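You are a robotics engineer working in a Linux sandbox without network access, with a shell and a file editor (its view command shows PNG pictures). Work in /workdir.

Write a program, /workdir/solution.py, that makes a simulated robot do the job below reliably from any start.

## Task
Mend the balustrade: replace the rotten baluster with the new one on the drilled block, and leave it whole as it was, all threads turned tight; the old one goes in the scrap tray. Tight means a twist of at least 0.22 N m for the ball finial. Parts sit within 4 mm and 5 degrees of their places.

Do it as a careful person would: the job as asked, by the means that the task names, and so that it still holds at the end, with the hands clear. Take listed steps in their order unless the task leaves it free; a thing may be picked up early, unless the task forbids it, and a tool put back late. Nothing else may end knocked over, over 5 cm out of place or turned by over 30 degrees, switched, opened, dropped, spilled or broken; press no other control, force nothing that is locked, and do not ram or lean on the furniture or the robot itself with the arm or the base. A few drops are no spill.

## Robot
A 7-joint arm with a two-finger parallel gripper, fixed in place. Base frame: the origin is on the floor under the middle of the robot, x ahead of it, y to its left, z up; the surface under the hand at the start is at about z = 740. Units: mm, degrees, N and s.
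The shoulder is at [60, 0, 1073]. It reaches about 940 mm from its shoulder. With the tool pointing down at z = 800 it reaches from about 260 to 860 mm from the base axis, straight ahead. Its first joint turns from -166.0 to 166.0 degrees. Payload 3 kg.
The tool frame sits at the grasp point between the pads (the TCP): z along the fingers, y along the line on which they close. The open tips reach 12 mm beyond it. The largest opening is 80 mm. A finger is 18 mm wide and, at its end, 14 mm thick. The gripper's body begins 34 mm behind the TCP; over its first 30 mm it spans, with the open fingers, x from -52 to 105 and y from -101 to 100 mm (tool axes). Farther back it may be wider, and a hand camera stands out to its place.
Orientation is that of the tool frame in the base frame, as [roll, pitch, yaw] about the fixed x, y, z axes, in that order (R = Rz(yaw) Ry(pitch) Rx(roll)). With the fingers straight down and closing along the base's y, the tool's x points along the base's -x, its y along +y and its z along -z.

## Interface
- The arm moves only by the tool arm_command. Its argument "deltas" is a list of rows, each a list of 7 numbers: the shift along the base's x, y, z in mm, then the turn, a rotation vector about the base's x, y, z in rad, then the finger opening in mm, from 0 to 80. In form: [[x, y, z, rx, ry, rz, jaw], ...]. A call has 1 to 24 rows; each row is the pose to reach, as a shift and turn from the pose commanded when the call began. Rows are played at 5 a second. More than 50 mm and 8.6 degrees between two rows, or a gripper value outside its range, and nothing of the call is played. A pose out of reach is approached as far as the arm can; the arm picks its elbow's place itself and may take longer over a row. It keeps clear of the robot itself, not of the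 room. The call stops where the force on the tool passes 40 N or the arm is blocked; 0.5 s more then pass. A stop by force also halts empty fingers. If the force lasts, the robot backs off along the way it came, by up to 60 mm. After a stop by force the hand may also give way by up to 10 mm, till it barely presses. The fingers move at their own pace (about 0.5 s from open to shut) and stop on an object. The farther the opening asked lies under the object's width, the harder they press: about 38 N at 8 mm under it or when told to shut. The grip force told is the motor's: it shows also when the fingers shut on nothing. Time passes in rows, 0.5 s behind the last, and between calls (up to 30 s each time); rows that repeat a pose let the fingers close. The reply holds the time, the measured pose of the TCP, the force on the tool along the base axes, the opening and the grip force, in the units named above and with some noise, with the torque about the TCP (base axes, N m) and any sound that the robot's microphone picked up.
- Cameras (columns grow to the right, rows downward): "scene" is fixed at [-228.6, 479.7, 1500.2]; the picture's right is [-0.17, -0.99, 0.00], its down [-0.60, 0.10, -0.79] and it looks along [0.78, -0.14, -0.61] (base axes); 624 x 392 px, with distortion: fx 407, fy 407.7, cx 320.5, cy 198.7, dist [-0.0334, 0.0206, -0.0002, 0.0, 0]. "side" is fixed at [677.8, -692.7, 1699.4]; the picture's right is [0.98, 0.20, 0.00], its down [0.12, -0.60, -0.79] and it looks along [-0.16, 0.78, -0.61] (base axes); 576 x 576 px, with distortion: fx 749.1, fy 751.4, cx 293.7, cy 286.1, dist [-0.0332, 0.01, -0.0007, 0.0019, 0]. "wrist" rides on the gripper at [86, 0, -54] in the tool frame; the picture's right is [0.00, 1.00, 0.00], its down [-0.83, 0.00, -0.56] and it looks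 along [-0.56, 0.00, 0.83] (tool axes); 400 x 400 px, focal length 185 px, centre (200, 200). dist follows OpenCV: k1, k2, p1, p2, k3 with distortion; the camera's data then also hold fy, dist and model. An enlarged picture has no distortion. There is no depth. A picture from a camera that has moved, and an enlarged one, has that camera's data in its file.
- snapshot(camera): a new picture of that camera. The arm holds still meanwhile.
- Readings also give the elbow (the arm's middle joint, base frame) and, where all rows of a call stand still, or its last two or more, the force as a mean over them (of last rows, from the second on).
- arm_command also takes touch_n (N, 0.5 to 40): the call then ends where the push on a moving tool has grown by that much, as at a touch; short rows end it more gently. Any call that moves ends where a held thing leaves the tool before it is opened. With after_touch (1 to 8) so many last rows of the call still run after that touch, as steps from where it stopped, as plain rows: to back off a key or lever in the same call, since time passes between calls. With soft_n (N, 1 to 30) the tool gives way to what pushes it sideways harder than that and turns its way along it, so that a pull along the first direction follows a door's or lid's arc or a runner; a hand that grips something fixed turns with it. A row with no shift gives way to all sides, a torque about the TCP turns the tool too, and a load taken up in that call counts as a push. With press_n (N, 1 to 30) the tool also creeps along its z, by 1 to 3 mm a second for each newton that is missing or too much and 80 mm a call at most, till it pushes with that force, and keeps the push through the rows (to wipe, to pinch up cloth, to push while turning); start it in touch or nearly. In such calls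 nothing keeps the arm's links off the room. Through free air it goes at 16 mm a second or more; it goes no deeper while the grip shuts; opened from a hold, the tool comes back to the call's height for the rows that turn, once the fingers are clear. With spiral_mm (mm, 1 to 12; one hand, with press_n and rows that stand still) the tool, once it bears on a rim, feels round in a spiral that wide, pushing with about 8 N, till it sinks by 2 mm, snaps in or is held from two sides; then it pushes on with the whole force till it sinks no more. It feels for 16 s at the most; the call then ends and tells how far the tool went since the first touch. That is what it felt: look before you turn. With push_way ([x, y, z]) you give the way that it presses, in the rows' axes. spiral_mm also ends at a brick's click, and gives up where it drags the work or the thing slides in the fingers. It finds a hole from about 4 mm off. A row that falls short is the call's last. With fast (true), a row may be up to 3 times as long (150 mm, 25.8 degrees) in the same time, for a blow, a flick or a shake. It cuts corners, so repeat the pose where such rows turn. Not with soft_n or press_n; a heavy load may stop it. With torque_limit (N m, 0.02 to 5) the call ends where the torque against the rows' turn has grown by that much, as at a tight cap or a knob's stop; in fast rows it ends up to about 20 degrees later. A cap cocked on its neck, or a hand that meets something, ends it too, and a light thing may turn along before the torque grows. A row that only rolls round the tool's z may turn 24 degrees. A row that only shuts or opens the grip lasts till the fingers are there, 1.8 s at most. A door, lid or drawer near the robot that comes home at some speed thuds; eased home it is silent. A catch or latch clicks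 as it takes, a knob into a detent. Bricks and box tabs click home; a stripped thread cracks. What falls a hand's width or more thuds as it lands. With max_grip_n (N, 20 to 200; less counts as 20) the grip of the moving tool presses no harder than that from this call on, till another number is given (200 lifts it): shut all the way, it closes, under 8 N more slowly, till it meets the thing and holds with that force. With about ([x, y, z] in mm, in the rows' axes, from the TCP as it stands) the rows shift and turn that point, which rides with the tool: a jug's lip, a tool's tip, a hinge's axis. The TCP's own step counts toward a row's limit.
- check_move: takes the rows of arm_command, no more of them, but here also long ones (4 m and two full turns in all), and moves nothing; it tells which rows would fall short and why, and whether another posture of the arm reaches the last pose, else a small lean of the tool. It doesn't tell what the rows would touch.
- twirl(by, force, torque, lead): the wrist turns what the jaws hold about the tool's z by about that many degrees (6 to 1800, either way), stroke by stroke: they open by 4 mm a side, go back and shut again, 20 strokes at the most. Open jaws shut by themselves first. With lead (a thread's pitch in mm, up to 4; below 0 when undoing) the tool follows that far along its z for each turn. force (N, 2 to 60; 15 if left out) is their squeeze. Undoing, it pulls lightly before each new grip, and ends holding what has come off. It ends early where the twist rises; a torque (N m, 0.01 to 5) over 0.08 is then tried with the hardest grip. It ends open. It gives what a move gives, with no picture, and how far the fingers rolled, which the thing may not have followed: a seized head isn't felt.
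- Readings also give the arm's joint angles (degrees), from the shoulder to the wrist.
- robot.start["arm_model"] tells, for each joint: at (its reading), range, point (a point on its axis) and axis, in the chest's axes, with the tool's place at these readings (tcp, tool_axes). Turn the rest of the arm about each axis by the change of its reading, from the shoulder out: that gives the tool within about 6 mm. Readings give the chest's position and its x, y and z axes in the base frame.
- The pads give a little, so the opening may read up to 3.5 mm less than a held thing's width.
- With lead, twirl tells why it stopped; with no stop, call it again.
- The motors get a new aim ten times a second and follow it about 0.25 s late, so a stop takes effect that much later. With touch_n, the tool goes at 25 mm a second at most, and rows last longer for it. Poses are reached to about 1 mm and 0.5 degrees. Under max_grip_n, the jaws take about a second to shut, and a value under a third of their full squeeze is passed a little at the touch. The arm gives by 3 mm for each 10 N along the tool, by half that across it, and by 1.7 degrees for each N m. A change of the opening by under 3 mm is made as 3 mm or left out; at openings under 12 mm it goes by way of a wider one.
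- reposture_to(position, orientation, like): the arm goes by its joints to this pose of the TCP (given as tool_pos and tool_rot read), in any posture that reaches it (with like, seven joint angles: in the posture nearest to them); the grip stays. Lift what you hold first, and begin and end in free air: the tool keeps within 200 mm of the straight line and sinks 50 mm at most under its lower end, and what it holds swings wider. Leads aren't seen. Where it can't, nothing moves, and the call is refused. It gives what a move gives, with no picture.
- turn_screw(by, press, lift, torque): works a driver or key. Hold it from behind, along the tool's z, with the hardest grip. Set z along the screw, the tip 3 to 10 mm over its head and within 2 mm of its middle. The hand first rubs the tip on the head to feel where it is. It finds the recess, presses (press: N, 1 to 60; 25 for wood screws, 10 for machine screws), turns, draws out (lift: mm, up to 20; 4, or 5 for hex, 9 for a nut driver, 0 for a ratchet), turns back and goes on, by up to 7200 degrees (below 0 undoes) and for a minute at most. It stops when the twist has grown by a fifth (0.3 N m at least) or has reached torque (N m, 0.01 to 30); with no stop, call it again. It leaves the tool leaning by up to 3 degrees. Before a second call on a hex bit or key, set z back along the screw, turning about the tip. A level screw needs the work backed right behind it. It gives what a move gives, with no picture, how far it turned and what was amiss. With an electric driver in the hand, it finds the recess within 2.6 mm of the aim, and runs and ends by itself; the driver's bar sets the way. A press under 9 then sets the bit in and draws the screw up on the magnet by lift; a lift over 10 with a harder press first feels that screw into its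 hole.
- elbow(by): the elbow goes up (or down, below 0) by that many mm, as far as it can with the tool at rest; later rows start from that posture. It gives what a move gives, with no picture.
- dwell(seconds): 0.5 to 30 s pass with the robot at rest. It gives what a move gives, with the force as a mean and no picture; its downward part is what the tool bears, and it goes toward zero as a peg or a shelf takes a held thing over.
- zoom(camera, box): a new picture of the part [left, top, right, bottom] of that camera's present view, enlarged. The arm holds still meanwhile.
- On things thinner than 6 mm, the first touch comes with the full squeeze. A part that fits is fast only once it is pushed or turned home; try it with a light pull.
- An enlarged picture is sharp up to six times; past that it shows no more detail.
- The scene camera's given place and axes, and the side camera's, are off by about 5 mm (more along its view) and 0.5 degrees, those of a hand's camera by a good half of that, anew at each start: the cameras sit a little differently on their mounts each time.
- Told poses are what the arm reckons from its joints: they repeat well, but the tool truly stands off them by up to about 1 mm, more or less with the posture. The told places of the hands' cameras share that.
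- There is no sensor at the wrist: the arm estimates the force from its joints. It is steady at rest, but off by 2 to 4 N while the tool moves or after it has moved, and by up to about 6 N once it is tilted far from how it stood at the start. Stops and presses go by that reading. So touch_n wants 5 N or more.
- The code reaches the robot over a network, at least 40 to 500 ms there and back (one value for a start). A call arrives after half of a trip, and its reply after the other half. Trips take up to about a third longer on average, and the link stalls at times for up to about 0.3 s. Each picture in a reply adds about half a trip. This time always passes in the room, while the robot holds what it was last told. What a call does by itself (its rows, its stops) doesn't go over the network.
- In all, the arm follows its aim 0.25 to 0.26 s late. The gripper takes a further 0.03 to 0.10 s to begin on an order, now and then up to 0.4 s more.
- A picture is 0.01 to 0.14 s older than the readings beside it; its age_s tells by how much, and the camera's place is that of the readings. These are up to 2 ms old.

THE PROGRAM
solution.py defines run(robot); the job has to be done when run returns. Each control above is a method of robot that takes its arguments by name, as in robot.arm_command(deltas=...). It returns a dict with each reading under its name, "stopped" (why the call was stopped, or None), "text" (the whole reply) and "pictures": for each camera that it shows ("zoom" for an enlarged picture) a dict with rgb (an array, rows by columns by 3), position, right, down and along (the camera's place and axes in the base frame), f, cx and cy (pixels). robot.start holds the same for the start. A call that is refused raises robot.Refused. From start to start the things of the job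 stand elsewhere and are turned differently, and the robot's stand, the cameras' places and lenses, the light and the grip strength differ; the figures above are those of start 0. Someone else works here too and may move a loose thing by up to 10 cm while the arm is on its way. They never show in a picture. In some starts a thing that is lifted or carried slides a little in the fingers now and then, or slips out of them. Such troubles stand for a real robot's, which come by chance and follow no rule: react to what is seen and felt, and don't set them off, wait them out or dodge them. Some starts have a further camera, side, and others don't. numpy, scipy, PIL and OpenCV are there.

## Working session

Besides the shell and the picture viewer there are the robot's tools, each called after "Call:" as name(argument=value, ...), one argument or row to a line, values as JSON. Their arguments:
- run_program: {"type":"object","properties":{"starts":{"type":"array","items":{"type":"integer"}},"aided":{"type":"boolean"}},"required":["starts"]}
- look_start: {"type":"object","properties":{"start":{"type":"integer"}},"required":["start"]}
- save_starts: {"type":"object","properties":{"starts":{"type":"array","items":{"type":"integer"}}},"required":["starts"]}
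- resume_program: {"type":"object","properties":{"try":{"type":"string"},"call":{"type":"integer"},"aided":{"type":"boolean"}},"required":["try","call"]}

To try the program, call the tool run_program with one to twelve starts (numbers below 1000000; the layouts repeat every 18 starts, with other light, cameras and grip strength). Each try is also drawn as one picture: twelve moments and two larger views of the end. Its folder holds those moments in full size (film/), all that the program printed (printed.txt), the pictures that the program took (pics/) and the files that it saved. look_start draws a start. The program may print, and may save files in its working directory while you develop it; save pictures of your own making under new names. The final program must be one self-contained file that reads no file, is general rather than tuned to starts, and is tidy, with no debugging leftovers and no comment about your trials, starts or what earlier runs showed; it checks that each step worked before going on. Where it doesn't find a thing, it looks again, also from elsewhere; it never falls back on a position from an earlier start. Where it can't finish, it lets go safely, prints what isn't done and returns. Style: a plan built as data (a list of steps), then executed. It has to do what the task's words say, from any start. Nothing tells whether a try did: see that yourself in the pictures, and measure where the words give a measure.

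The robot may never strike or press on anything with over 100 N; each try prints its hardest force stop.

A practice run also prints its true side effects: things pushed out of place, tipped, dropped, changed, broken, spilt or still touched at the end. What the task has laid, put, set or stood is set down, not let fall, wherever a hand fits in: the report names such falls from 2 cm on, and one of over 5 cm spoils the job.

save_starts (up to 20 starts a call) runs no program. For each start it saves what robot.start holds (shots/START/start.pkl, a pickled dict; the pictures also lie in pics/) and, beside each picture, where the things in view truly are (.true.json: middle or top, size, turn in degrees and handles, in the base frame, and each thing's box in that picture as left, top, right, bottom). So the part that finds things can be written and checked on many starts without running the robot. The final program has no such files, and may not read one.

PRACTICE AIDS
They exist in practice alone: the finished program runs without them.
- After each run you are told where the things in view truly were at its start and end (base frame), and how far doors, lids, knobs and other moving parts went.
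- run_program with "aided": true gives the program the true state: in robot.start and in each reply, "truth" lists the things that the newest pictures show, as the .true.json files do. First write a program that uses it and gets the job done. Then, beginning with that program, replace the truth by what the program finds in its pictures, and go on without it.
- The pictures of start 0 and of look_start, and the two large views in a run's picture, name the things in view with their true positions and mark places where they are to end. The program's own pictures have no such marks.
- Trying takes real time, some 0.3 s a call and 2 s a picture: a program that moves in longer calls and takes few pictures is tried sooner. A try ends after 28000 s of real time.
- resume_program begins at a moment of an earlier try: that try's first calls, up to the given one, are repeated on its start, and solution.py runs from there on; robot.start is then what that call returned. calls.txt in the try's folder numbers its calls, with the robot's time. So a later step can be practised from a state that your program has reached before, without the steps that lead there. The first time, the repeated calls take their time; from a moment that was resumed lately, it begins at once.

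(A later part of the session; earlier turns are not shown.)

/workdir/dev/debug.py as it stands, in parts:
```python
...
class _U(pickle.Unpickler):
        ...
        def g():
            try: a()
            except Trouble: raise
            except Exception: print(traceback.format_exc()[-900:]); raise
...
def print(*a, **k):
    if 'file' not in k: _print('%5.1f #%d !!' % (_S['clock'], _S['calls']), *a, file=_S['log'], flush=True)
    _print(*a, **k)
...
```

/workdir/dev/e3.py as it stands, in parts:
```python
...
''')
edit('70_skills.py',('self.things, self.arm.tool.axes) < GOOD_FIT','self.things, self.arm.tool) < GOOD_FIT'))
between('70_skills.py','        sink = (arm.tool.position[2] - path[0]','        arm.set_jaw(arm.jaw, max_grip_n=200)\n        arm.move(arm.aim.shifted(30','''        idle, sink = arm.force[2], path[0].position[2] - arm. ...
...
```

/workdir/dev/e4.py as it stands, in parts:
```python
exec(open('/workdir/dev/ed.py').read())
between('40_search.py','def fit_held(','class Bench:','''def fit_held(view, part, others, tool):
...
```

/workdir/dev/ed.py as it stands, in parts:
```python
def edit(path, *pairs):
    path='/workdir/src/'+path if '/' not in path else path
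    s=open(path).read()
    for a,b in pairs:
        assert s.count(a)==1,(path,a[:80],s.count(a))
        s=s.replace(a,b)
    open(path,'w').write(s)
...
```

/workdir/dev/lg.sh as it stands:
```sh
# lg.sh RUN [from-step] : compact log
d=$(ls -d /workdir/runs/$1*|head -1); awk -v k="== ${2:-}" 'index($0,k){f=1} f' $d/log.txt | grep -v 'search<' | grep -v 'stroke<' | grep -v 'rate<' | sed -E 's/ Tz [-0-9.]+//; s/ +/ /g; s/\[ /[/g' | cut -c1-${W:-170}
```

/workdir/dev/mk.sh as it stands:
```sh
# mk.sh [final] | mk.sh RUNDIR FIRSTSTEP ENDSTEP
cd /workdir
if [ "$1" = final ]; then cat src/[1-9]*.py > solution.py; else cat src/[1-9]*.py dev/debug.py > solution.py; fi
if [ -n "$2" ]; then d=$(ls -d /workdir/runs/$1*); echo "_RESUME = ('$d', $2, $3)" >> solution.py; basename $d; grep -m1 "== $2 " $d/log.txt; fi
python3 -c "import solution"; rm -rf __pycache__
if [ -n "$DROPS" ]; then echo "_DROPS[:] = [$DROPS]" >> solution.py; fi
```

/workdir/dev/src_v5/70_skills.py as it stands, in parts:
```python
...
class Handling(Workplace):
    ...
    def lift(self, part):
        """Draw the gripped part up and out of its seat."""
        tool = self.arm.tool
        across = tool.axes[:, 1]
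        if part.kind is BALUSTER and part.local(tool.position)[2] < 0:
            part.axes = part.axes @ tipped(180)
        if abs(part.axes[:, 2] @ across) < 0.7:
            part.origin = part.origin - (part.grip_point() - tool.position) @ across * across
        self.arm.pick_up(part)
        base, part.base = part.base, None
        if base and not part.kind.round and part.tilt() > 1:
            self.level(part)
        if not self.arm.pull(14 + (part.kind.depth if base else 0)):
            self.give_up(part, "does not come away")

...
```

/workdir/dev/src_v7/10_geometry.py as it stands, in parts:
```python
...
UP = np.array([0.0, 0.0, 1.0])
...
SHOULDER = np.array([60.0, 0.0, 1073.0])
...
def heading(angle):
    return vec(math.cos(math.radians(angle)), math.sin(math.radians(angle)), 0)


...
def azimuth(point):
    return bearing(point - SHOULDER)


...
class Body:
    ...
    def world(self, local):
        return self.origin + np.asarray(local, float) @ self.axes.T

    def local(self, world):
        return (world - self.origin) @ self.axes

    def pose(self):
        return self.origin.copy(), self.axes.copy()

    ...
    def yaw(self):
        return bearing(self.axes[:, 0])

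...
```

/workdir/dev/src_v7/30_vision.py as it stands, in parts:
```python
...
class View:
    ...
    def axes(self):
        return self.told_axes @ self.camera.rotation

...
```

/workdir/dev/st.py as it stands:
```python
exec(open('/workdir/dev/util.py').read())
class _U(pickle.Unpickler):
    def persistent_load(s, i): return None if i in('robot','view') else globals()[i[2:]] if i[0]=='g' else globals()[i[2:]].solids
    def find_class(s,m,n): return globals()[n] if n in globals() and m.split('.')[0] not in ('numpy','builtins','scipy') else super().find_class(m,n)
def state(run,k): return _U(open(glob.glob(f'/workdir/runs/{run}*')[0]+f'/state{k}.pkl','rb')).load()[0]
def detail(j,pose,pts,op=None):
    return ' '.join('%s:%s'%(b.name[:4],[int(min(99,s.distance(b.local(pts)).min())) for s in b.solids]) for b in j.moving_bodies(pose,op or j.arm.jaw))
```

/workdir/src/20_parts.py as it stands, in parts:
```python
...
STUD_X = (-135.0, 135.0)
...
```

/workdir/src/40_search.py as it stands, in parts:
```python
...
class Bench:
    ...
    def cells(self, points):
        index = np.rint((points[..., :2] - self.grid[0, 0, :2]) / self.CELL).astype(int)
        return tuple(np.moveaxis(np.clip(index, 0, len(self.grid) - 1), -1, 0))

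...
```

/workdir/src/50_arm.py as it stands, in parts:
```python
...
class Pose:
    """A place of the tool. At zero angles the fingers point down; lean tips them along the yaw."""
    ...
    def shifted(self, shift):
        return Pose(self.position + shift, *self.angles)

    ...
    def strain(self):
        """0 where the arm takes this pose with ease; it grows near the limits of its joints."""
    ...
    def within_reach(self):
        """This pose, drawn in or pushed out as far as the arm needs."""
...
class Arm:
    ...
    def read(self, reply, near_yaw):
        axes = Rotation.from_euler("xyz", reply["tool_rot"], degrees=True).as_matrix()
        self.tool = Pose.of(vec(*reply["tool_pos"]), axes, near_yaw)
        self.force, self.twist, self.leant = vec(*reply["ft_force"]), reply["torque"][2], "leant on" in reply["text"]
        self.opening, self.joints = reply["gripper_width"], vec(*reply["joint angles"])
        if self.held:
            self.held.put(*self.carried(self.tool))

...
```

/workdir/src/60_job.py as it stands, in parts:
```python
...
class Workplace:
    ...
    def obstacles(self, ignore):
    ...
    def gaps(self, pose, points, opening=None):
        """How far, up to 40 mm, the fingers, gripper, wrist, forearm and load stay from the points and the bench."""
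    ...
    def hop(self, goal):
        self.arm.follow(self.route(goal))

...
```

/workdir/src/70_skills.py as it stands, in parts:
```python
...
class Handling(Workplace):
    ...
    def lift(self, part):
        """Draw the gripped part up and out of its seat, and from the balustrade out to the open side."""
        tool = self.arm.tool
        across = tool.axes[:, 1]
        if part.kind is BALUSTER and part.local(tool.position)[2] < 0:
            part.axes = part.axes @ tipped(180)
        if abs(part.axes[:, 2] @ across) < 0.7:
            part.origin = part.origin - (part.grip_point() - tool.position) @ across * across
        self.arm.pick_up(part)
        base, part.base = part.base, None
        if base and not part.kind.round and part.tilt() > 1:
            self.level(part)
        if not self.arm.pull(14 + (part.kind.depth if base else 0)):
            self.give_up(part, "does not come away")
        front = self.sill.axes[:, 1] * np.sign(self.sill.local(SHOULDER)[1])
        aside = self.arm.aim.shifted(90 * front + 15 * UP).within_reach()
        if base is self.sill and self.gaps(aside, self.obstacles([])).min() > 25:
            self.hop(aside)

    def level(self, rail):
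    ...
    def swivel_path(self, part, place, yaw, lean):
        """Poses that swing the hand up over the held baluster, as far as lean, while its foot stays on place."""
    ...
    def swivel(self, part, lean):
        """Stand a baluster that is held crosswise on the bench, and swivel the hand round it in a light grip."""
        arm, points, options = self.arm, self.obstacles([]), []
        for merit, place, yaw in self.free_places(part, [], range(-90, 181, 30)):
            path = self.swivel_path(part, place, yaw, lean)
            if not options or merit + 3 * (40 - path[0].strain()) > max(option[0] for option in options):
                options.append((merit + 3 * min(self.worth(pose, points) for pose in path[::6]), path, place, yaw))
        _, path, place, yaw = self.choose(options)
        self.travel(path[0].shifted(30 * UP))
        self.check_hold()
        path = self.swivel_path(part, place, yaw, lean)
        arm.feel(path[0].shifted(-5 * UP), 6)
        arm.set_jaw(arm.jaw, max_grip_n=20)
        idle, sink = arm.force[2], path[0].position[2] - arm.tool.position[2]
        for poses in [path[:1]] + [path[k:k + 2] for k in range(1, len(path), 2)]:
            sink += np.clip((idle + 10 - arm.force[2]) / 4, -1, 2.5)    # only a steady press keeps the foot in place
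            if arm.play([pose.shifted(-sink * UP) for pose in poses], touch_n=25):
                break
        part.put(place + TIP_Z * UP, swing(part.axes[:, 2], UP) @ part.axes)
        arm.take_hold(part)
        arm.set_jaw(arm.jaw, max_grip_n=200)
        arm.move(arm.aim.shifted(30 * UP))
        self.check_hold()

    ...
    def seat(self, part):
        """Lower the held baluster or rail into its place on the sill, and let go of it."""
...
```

```bash
cd /workdir && W=170 sh dev/lg.sh 077 8 | grep -v 'hop<reach\|move<reach\|let_go' | tail -n +3 | head -70
```

```text
698.6 #272 hop<travel<reach_for 24 [371.2 616.8 960.7] F [0.7 1.5 3.5] w 41.9 J 44 33 23 90 -14 59 14 sw -14
700.8 #273 hop<travel<reach_for 8 [371.4 616.9 822.5] F [-0.3 2.1 0.8] w 41.9 J 46 45 19 92 -19 46 17 sw -15
700.8 #274 fit57 confirm<locate v11 new baluster 1 0.92 [348.2 581.8 751.3] yaw 146.7 tilt 89.9 d [-0.2 0.5 0.3] 
704.9 #276 reach_for<take<stand_in_socket 9 {'touch_n': 8} [370.7 617.6 758.6] F [-1. 0.3 2.1] w 41.9 J 48 52 17 89 -20 41 18 sw -16
704.9 #277 fit58 confirm<reach_for v12 new baluster 1 0.93 [348.2 581.9 751.8] yaw 146.7 tilt 90.0 d [0.1 0.1 0.5] 
708.2 #279 take<stand_in_socket<put_baluster_in 8 {'max_grip_n': 200} [370.8 617.6 758.6] F [-1. 0.5 2. ] w 24.4 J 48 52 17 89 -20 41 18 sw -16
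710.0 #280 pull<lift<_l 5 {'touch_n': 9} [370.8 617.4 771.9] F [1. 1.5 0.5] w 24.4 J 47 50 17 90 -20 42 18 sw -16
710.0 #281 choose swivel 234 [-44.2 80. 0. ]
721.6 #282 hop<travel<swivel 24 [411.1 441.8 971.8] F [-0.3 1.1 1. ] w 24.2 J 132 29 -74 131 -48 33 115 sw 25
724.4 #283 hop<travel<swivel 11 [430.1 360.4 888.2] F [-1.7 -0.3 3.4] w 24.2 J 129 71 -67 122 -11 55 117 sw 63
724.4 #284 fit59 check_hold<swivel v13 new baluster 1 0.95 [430.6 359.8 843.5] yaw 45.8 tilt 6.0 d [1.1 -1.1 -2. ] 
727.5 #285 swivel<stand_in_socket<put_baluster_in 8 {'touch_n': 6} [425.7 364.2 862.9] F [-1.4 1.3 3.6] w 24.2 stopped in row 7: the force on the tool changed by as much 
728.7 #286 swivel<stand_in_socket<put_baluster_in 4 {'touch_n': 6} [425.7 364.7 862.9] F [-1. 1.5 3.7] w 24.2 stopped in row 3: the force on the tool changed by as much a
730.0 #287 swivel<stand_in_socket<put_baluster_in 1 {'max_grip_n': 20} [425.6 364.7 862.9] F [-1.2 1.6 4.3] w 24.7 J 130 76 -65 120 -6 56 116 sw 66
730.9 #288 stand_in_socket<put_baluster_in<f 1 {'touch_n': 25} [425. 364.2 863.1] F [-0.8 1. 10.1] w 24.7 J 130 76 -66 120 -6 56 116 sw 66
731.9 #289 stand_in_socket<put_baluster_in<f 2 {'touch_n': 25} [424.6 365.5 863. ] F [-1.5 2.9 11.1] w 24.4 J 130 73 -67 122 0 51 111 sw 65
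733.0 #290 stand_in_socket<put_baluster_in<f 2 {'touch_n': 25} [424. 365.8 862.8] F [0.2 1.8 9.7] w 24.7 J 130 70 -69 125 8 48 104 sw 65
734.0 #291 stand_in_socket<put_baluster_in<f 2 {'touch_n': 25} [423.2 366.7 862.6] F [-1.1 2.8 10.4] w 24.4 J 129 64 -69 127 11 44 100 sw 59
735.0 #292 stand_in_socket<put_baluster_in<f 2 {'touch_n': 25} [422.8 367.1 862. ] F [-1.7 2.9 8.5] w 24.4 J 126 56 -68 129 14 40 96 sw 53
736.0 #293 stand_in_socket<put_baluster_in<f 2 {'touch_n': 25} [422.7 367.9 861.7] F [-2. 1.7 10.9] w 24.7 J 123 49 -67 131 16 37 91 sw 46
737.0 #294 stand_in_socket<put_baluster_in<f 2 {'touch_n': 25} [422.4 368.5 861.5] F [0.3 1.6 10.3] w 24.7 J 119 42 -65 132 19 35 86 sw 39
738.1 #295 stand_in_socket<put_baluster_in<f 2 {'touch_n': 25} [422. 369.4 860.7] F [-1. 0.4 9.2] w 24.7 J 114 35 -61 132 23 34 80 sw 32
739.1 #296 stand_in_socket<put_baluster_in<f 2 {'touch_n': 25} [423.9 368.4 860.8] F [0.6 -2.4 13.6] w 24.7 J 107 29 -57 132 27 34 74 sw 26
740.1 #297 stand_in_socket<put_baluster_in<f 2 {'touch_n': 25} [424.4 368.3 861.6] F [1.9 -1.3 17.5] w 24.7 J 99 25 -51 132 33 35 66 sw 21
741.4 #298 swivel<stand_in_socket<put_baluster_in 1 {'max_grip_n': 200} [424.4 368.6 861.6] F [1.9 -0.2 15.7] w 24.2 J 99 25 -51 132 33 35 66 sw 21
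742.6 #299 move<swivel<stand_in_socket 2 [421. 368.1 884.9] F [0.2 0.3 1.1] w 24.2 J 103 22 -56 132 30 38 68 sw 20
742.6 #300 fit60 check_hold<swivel v14 new baluster 1 0.95 [421.3 366.2 839.6] yaw 46.6 tilt 5.1 d [5.5 -3.5 -0.5] 
742.6 #301 choose seat_yaw 7 [8.9 4.8 1.7]
748.3 #302 hop<travel<sight_guides 18 [507.3 456.6 1219.6] F [-1.1 1.5 2. ] w 24.2 J 90 25 -60 75 22 91 77 sw 28
750.7 #303 reposture [50.1, 16.0, -5.7, 75.6, 1.6, 88.5, 88.8] None
754.6 #304 hop<travel<sight_guides 16 [587.9 512.1 923.2] F [-2.4 -0.5 3.3] w 24.2 J 42 39 2 84 -3 51 37 sw -1
754.6 #305 fit61 confirm<locate v15 sill 4 0.93 [600.8 488.7 738.6] yaw 109.1 tilt 0.2 d [-1. 0.5 -0. ] 
754.6 #306 fit62 sight_guides<seat v16 guides 1 0.86 [600.8 488.6 738.6] yaw 109.1 tilt 0.2 d [-0. -0.1 -0. ] 
756.1 #307 hop<hover<seat 1 [586.5 513.4 905.5] F [-2.1 0. 2.9] w 24.2 J 42 40 2 84 -3 49 37 sw -1
756.1 #308 fit63 check_hold<hover v17 new baluster 1 0.95 [594.6 514.7 858.1] yaw 99.6 tilt 1.8 d [3. -0. -2.4] 
757.8 #309 move<hover<seat 1 [583.9 513.6 907.1] F [-1.3 2. 0.9] w 24.2 J 43 41 2 83 -3 52 37 sw -1
758.6 #310 move<hover<seat 1 [584.8 513.4 906.8] F [-1.6 2. 1.6] w 24.2 J 43 41 2 83 -3 52 37 sw -1
763.5 #311 seat<stand_in_socket<put_baluster_in 21 {'touch_n': 12} [585.1 513.5 894.1] F [-2.1 2.3 3. ] w 24.2 J 43 42 1 83 -3 51 37 sw -1
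763.5 #312 fit64 check_hold<enter v18 new baluster 1 0.94 [592.8 515. 847.7] yaw 99.5 tilt 0.2 d [0.4 1.2 1.2] 
765.7 #313 seat<stand_in_socket<put_baluster_in 4 {'touch_n': 8} [585.1 513.5 885.7] F [-1. 1.2 1.7] w 24.2 J 43 43 1 83 -3 50 38 sw -1
768.2 #315 move<release<seat 4 [582.3 512.7 930.8] F [-0.8 1.8 2. ] w 42.4 J 43 39 2 83 -3 54 37 sw -1
768.2 #315 !! The balustrade is mended.
```

```bash
cd /workdir && W=150 sh dev/lg.sh 074_start1007 2 | grep -B6 -A3 slipped | head -14; cat > dev/t1007.py <<'E'
exec(open('/workdir/dev/st.py').read())
seen=set()
for d in sorted(glob.glob('/workdir/runs/07[14]_*')):
    n=int(d.split('start')[1])
    if n%18 in seen: continue
    seen.add(n%18)
    j=state(d.split('/')[-1],2); s=j.sill; b=j.bench
    front=s.axes[:,1]*np.sign(s.local(SHOULDER)[1]); out=[]
    for x in STUD_X:
        p=s.world((x,0,0)); 
        out.append('r%3d in %3d f %3d b %3d out %3d'%(np.linalg.norm((p-SHOULDER)[:2]),*[b.inland[b.cells(p+w)] for w in (0*UP,90*front,-90*front,90*np.sign(x)*s.axes[:,0])]))
    print(n,n%18,' | '.join(out))
E
python3 dev/t1007.py; grep -h -B3 "finial slipped" runs/0[5-7]*/log.txt | grep -v "!!" | grep "left the tool" | cut -c1-130
```

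```text
165.0 #77 unscrew<take_off_finial<f 8 {'max_grip_n': 200} [582.4 90.3 977.1] F [1.4 0.4 -0.6] w 33.8 J 8 3 1 128 0 47 100 sw 0
168.5 #78 unscrew<take_off_finial<f 14 [583. 90.3 977.3] F [0.8 -1.1 -0.1] w 33.8 J -1 3 10 128 -1 47 -189 sw 0
169.3 #79 move<comes_away<unscrew 1 [583. 90.1 980. ] F [0.9 -1. -0.9] w 33.8 J -1 3 10 128 0 47 -189 sw 0
170.2 #80 move<comes_away<unscrew 1 [582.9 90.3 977.4] F [0.8 -0.9 0.3] w 33.8 J -1 3 10 128 -1 47 -189 sw 0
172.0 #81 pull<lift<_l 5 {'touch_n': 9} [582.5 90.5 993. ] F [0.5 0. -1.8] w 33.8 J -1 2 10 128 0 49 -189 sw 0
173.9 #82 hop<lift<_l 5 [517.1 28.7 1007.9] F [1.8 0.2 -1.2] w 23.9 stopped in row 5: the held thing left the tool; the commanded pose is now the meas
173.9 #82 !! unscrew the first finial: the first finial slipped out
174.8 #83 recover<g<attempt 1 [517.1 28.8 1007.9] F [1.8 0.2 -1.1] w 42.0 heard: thud, thud, thud J -3 -10 7 140 1 49 -197 sw 1
176.3 #84 move<recover<g 4 [516.7 28.8 1052.9] F [1. -1.4 -1.9] w 42.0 J -3 -14 6 137 1 56 -197 sw 1
181.8 #85 hop<travel<look_from_above 24 [448.9 78.5 1138.6] F [0.9 -1. -0.5] w 42.0 J -30 -31 35 132 16 81 -14 sw 21
301 13 r689 in 247 f 219 b 242 out 162 | r860 in 183 f 212 b 155 out  98
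302 14 r413 in 113 f  50 b 176 out  50 | r661 in 311 f 252 b 326 out 332
303 15 r611 in 339 f 275 b 275 out 302 | r350 in 141 f  84 b 191 out  64
304 16 r550 in 120 f  78 b 169 out  42 | r758 in 260 f 275 b 245 out 170
305 17 r530 in 183 f  98 b 275 out 176 | r442 in 197 f  98 b 282 out 197
306 0 r740 in 311 f 219 b 304 out 304 | r677 in 332 f 240 b 286 out 319
307 1 r812 in 311 f 296 b 219 out 234 | r783 in 233 f 325 b 156 out 193
308 2 r802 in 339 f 261 b 275 out 262 | r593 in 247 f 169 b 332 out 212
309 3 r709 in 296 f 269 b 205 out 269 | r688 in 332 f 247 b 274 out 318
310 4 r738 in 342 f 260 b 260 out 254 | r554 in 310 f 220 b 300 out 300
311 5 r702 in 304 f 296 b 212 out 275 | r577 in 311 f 226 b 296 out 290
312 6 r816 in 261 f 316 b 176 out 194 | r623 in 311 f 233 b 315 out 268
313 7 r688 in 290 f 339 b 212 out 325 | r791 in 169 f 247 b  92 out 130
314 8 r685 in 290 f 226 b 339 out 226 | r796 in 226 f 290 b 162 out 162
315 9 r733 in 252 f 162 b 268 out 161 | r707 in 296 f 205 b 310 out 311
316 10 r794 in 318 f 290 b 240 out 241 | r789 in 197 f 282 b 120 out 162
317 11 r776 in 330 f 300 b 264 out 270 | r533 in 180 f 110 b 240 out 110
318 12 r566 in 183 f 106 b 261 out 134 | r687 in 256 f 247 b 205 out 178
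690.4 #319    hop<travel<sight_guides 24  [318.8 630.1 950.7] F [ 0.7 -2.1  0.6] Tz 0.17 w 24.0 stopped in row 6: the held thing l
896.0 #448    hop<travel<set_down 24  [ 567.3  327.  1000.6] F [-1.   0.   0.4] Tz 0.12 w 25.2 stopped in row 14: the held thing l
893.5 #448    hop<travel<set_down 24  [644.1 158.1 925.7] F [-1.2 -0.2  0.4] Tz -0.01 w 22.2 stopped in row 6: the held thing left
173.9 #82    hop<lift<_l 5  [ 517.1   28.7 1007.9] F [ 1.8  0.2 -1.2] Tz -0.02 w 23.9 stopped in row 5: the held thing left the to
```

```bash
cd /workdir && cat > dev/e5.py <<'E'
exec(open('/workdir/dev/ed.py').read())
edit('70_skills.py',
('"""Draw the gripped part up and out of its seat, and from the balustrade out to the open side."""','"""Draw the gripped part up and out of its seat."""'),
('''        front = self.sill.axes[:, 1] * np.sign(self.sill.local(SHOULDER)[1])
        aside = self.arm.aim.shifted(90 * front + 15 * UP).within_reach()
        if base is self.sill and self.gaps(aside, self.obstacles([])).min() > 25:
            self.hop(aside)
''','''        if base is self.sill:
            self.carry_aside(part)

    def carry_aside(self, part):
        """Leave the balustrade on the side that has free bench under the held part, well inland and within reach."""
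        def merit(pose):
            cell, radius = self.bench.cells(pose.position), np.linalg.norm((pose.position - SHOULDER)[:2])
            return (min(self.bench.inland[cell], 200 if part.kind.round else 110) + min(self.bench.room[cell], 80)
                    - max(0.1 * radius, radius - 540))

        sides = [self.arm.aim.shifted(side * self.sill.axes[:, 1] + 15 * UP) for side in (-90, 90)]
        aside = max(sides, key=merit).within_reach()
        if self.gaps(aside, self.obstacles([])).min() > 25:
            self.hop(aside)
'''),
('''            path = self.swivel_path(part, place, yaw, lean)
            if not options or merit + 3 * (40 - path[0].strain())''','''            path = self.swivel_path(part, place, yaw, lean)
            merit -= abs(path[0].lean * heading(yaw - azimuth(place))[1])   # leaning sideways swings the elbow out
            if not options or merit + 3 * (40 - path[0].strain())'''))
E
python3 dev/e5.py; cat > dev/t1007.py <<'E'
exec(open('/workdir/dev/st.py').read())
seen=set()
for d in sorted(glob.glob('/workdir/runs/07[14]_*')):
    n=int(d.split('start')[1])
    if n%18 in seen: continue
    seen.add(n%18)
    j=state(d.split('/')[-1],2); s=j.sill; b=j.bench; j.blocked=[]
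    front=s.axes[:,1]*np.sign(s.local(SHOULDER)[1]); out=[]
    for name in ('first finial','second finial','handrail'):
        p=j.parts[name]; st=Pose(p.origin+40*UP, s.yaw()); j.arm.aim=st; got=[]
        j.hop=lambda g: got.append(g); j.gaps=lambda *a: np.array([99]); j.carry_aside(p); g=got[0]; c=b.cells(g.position)
        out.append('%s r%3d in %3d room %3d'%('F' if (g.position-st.position)@front>0 else 'B',np.linalg.norm((g.position-SHOULDER)[:2]),b.inland[c],b.room[c]))
    print(n,n%18,' | '.join(out))
E
python3 dev/t1007.py
```

```text
301 13 F r614 in 219 room 212 | F r771 in 240 room 233 | F r701 in 346 room 288
302 14 B r465 in 176 room 156 | F r639 in 252 room 236 | F r507 in 148 room 134
303 15 F r600 in 275 room 250 | B r390 in 191 room 176 | F r465 in 178 room 162
304 16 B r621 in 169 room 161 | F r714 in 275 room 120 | F r596 in 197 room 178
305 17 B r607 in 275 room 180 | B r532 in 282 room 116 | F r385 in 106 room  86
306 0 F r659 in 219 room 205 | F r587 in 240 room 197 | F r609 in 230 room 212
307 1 F r725 in 296 room 226 | F r692 in 325 room 170 | F r696 in 332 room 284
308 2 F r757 in 261 room 254 | F r531 in 169 room 161 | F r640 in 212 room 197
309 3 F r623 in 278 room  78 | F r599 in 247 room 240 | F r596 in 282 room 205
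310 4 F r685 in 260 room 190 | F r481 in 220 room 210 | F r577 in 240 room 230
311 5 F r634 in 296 room  84 | F r491 in 226 room 226 | F r550 in 268 room 220
312 6 F r764 in 316 room 224 | F r554 in 233 room 210 | F r654 in 296 room 282
313 7 F r599 in 339 room 248 | F r715 in 247 room  98 | F r646 in 311 room 237
314 8 F r598 in 226 room 219 | F r723 in 290 room  84 | F r650 in 311 room 194
315 9 F r648 in 162 room 113 | F r618 in 205 room 205 | F r618 in 183 room 176
316 10 F r706 in 290 room 233 | F r700 in 282 room 152 | F r690 in 339 room 290
317 11 F r749 in 300 room 221 | B r585 in 240 room 210 | F r619 in 210 room 203
318 12 B r653 in 261 room 200 | F r618 in 247 room 162 | F r536 in 176 room 170
```

```bash
cd /workdir && W=210 sh dev/lg.sh 074_start315 4 | head -32; grep -n "" runs/074_start315/calls.txt | sed -n '1,3p'
```

```text
325.0 #158 == 4 lift the handrail off
325.0 #159 choose reach_for 13 [126.3 0.1 -0. ]
329.0 #160 hop<travel<reach_for 15 [701.1 316.1 1082.8] F [-1.7 -1.5 -0.5] w 63.6 J 27 31 -1 72 0 76 -100 sw 1
329.0 #161 fit19 confirm<locate v22 sill 7 0.90 [672.1 358. 738.4] yaw 126.2 tilt 0.1 d [0.5 1.2 0.3] 
329.0 #161 fit20 confirm<locate v22 handrail 1 0.92 [672.5 357.8 929.5] yaw 126.2 tilt 0.2 d [0.2 0.2 0.1] 
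331.0 #162 hop<reach_for<take 6 [672.7 357.7 975.2] F [0.5 -0.8 -1.3] w 63.6 J 30 33 0 84 0 62 -96 sw 0
333.8 #163 reach_for<take<take_off_rail 9 {'touch_n': 8} [672.7 357.7 933.5] F [-1.2 -1.6 1.4] w 63.6 J 29 36 0 86 0 57 -95 sw 0
333.8 #164 fit21 confirm<reach_for v23 handrail 1 0.80 [671.5 357.1 929.9] yaw 126.1 tilt 0.1 d [-0.9 -0.7 0.4] 
334.7 #165 move<reach_for<take 1 [671.8 357.9 933.8] F [-1.1 -1.8 1.2] w 63.6 J 29 36 0 86 0 57 -95 sw 0
336.7 #166 take<take_off_rail<f 7 {'max_grip_n': 200} [671.9 357.8 933.8] F [-1. -1.6 1.1] w 50.0 J 29 36 0 86 0 57 -95 sw 0
337.5 #167 FORCE stopped in row 1: the force on the tool passed its limit at 40 N (the readings are from after the stop); the commanded pose is now the measured one
337.5 #167 pull<lift<_l 9 {'touch_n': 9} [672. 357.8 932.6] F [0.5 -0.5 -0.7] w 50.0 stopped in row 1: the force on the tool passed its limit at 40 N (the readings are from af J 29 36 0 86 0 57 -96 sw 0
338.3 #168 pull<lift<_l 1 {'touch_n': 12} [671.1 357.1 933.4] F [1. -0.4 -1.6] w 50.0 J 29 36 0 86 0 57 -96 sw 0
339.1 #169 let_go<release<give_up 1 [671.4 357.1 935.5] F [-0.7 -2.7 -1.5] w 64.0 J 29 36 0 86 0 57 -95 sw 0
340.6 #170 move<release<give_up 4 [670.8 356.8 979.9] F [-1.5 -2.5 -1.3] w 64.0 J 29 33 1 84 0 62 -95 sw 0
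340.6 #170 !! lift the handrail off: the handrail does not come away
341.6 #171 recover<g<attempt 1 [671.2 356.1 979.9] F [-1.2 -2.4 -0.9] w 80.0 J 29 33 1 84 0 62 -95 sw 0
343.0 #172 move<recover<g 4 [671.1 356.5 1024.8] F [-2.6 -3.4 -2.1] w 80.0 J 29 30 1 81 0 67 -95 sw 0
347.2 #173 hop<travel<look_from_above 18 [567.9 374.7 1160.9] F [-2. -2.2 -2.4] w 80.0 J 44 17 -11 81 9 87 42 sw 4
350.4 #175 hop<travel<look_from_above 12 [653.7 253. 1161.1] F [0.7 -2. -0.6] w 80.0 J 32 19 -9 78 -3 86 -56 sw 3
350.4 #176 fit22 confirm<find_anew v25 sill 6 0.71 [676.3 360.5 738.2] yaw 126.3 tilt 0.1 d [4.2 2.5 -0.2] 
362.6 #177 hop<travel<look_from_above 15 [649.6 382. 1072. ] F [-2.5 -2.1 0.4] w 80.0 J 45 31 -19 74 18 78 63 sw 12
365.9 #179 hop<travel<look_from_above 13 [659.1 329.3 1071.2] F [-0.8 -2.3 0.6] w 80.0 J 36 30 -9 74 0 82 -32 sw 5
369.2 #181 hop<travel<look_from_above 13 [709.1 347.9 1071.3] F [-2.2 -2.6 0.4] w 80.0 J 25 32 5 73 -10 69 -126 sw -4
369.2 #182 == 4 lift the handrail off
369.2 #183 choose reach_for 13 [126.3 0.2 -0.1]
382.6 #184 hop<travel<reach_for 5 [706.6 319.7 1085.9] F [-0.7 -1.1 -0.8] w 64.0 J 24 33 2 69 -1 78 -98 sw -1
382.6 #185 fit123 confirm<locate v29 sill 7 0.94 [676.2 359.6 738. ] yaw 126.2 tilt 0.1 d [-0. -0.9 -0.3] 
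382.6 #185 fit124 confirm<locate v29 handrail 1 0.94 [676.8 359.9 929.8] yaw 126.2 tilt 0.1 d [0.2 0.1 -0.2] 
384.7 #186 hop<reach_for<take 6 [676.5 359.4 977.4] F [-0.7 -2.5 1.2] w 64.0 J 29 34 1 82 0 63 -95 sw 0
387.5 #187 reach_for<take<take_off_rail 9 {'touch_n': 8} [676.5 359. 934.8] F [0.4 -2.3 3.1] w 64.0 J 28 37 1 84 -1 58 -95 sw -1
387.5 #188 fit125 confirm<reach_for v30 handrail 1 0.80 [676.3 359.5 929.9] yaw 126.1 tilt 0.1 d [-0.5 -0.4 0.1] 
1:1 6.3 s arm_command
2:2 6.4 s snapshot
3:3 11.4 s arm_command
```

```bash
cd /workdir && DROPS="'timed', dict(finial=0.3, finial_back=0.1, baluster=0.4, baluster_back=1.0)" sh dev/mk.sh; tail -2 solution.py; awk 'length>120{print FILENAME": "FNR}' src/*.py
```

```text
    finally: pickle.dump(_S['rec'], open('rec.pkl', 'wb')); pickle.dump(_fits, open('fits.pkl', 'wb')); _S['log'].close()
_DROPS[:] = ['timed', dict(finial=0.3, finial_back=0.1, baluster=0.4, baluster_back=1.0)]
```

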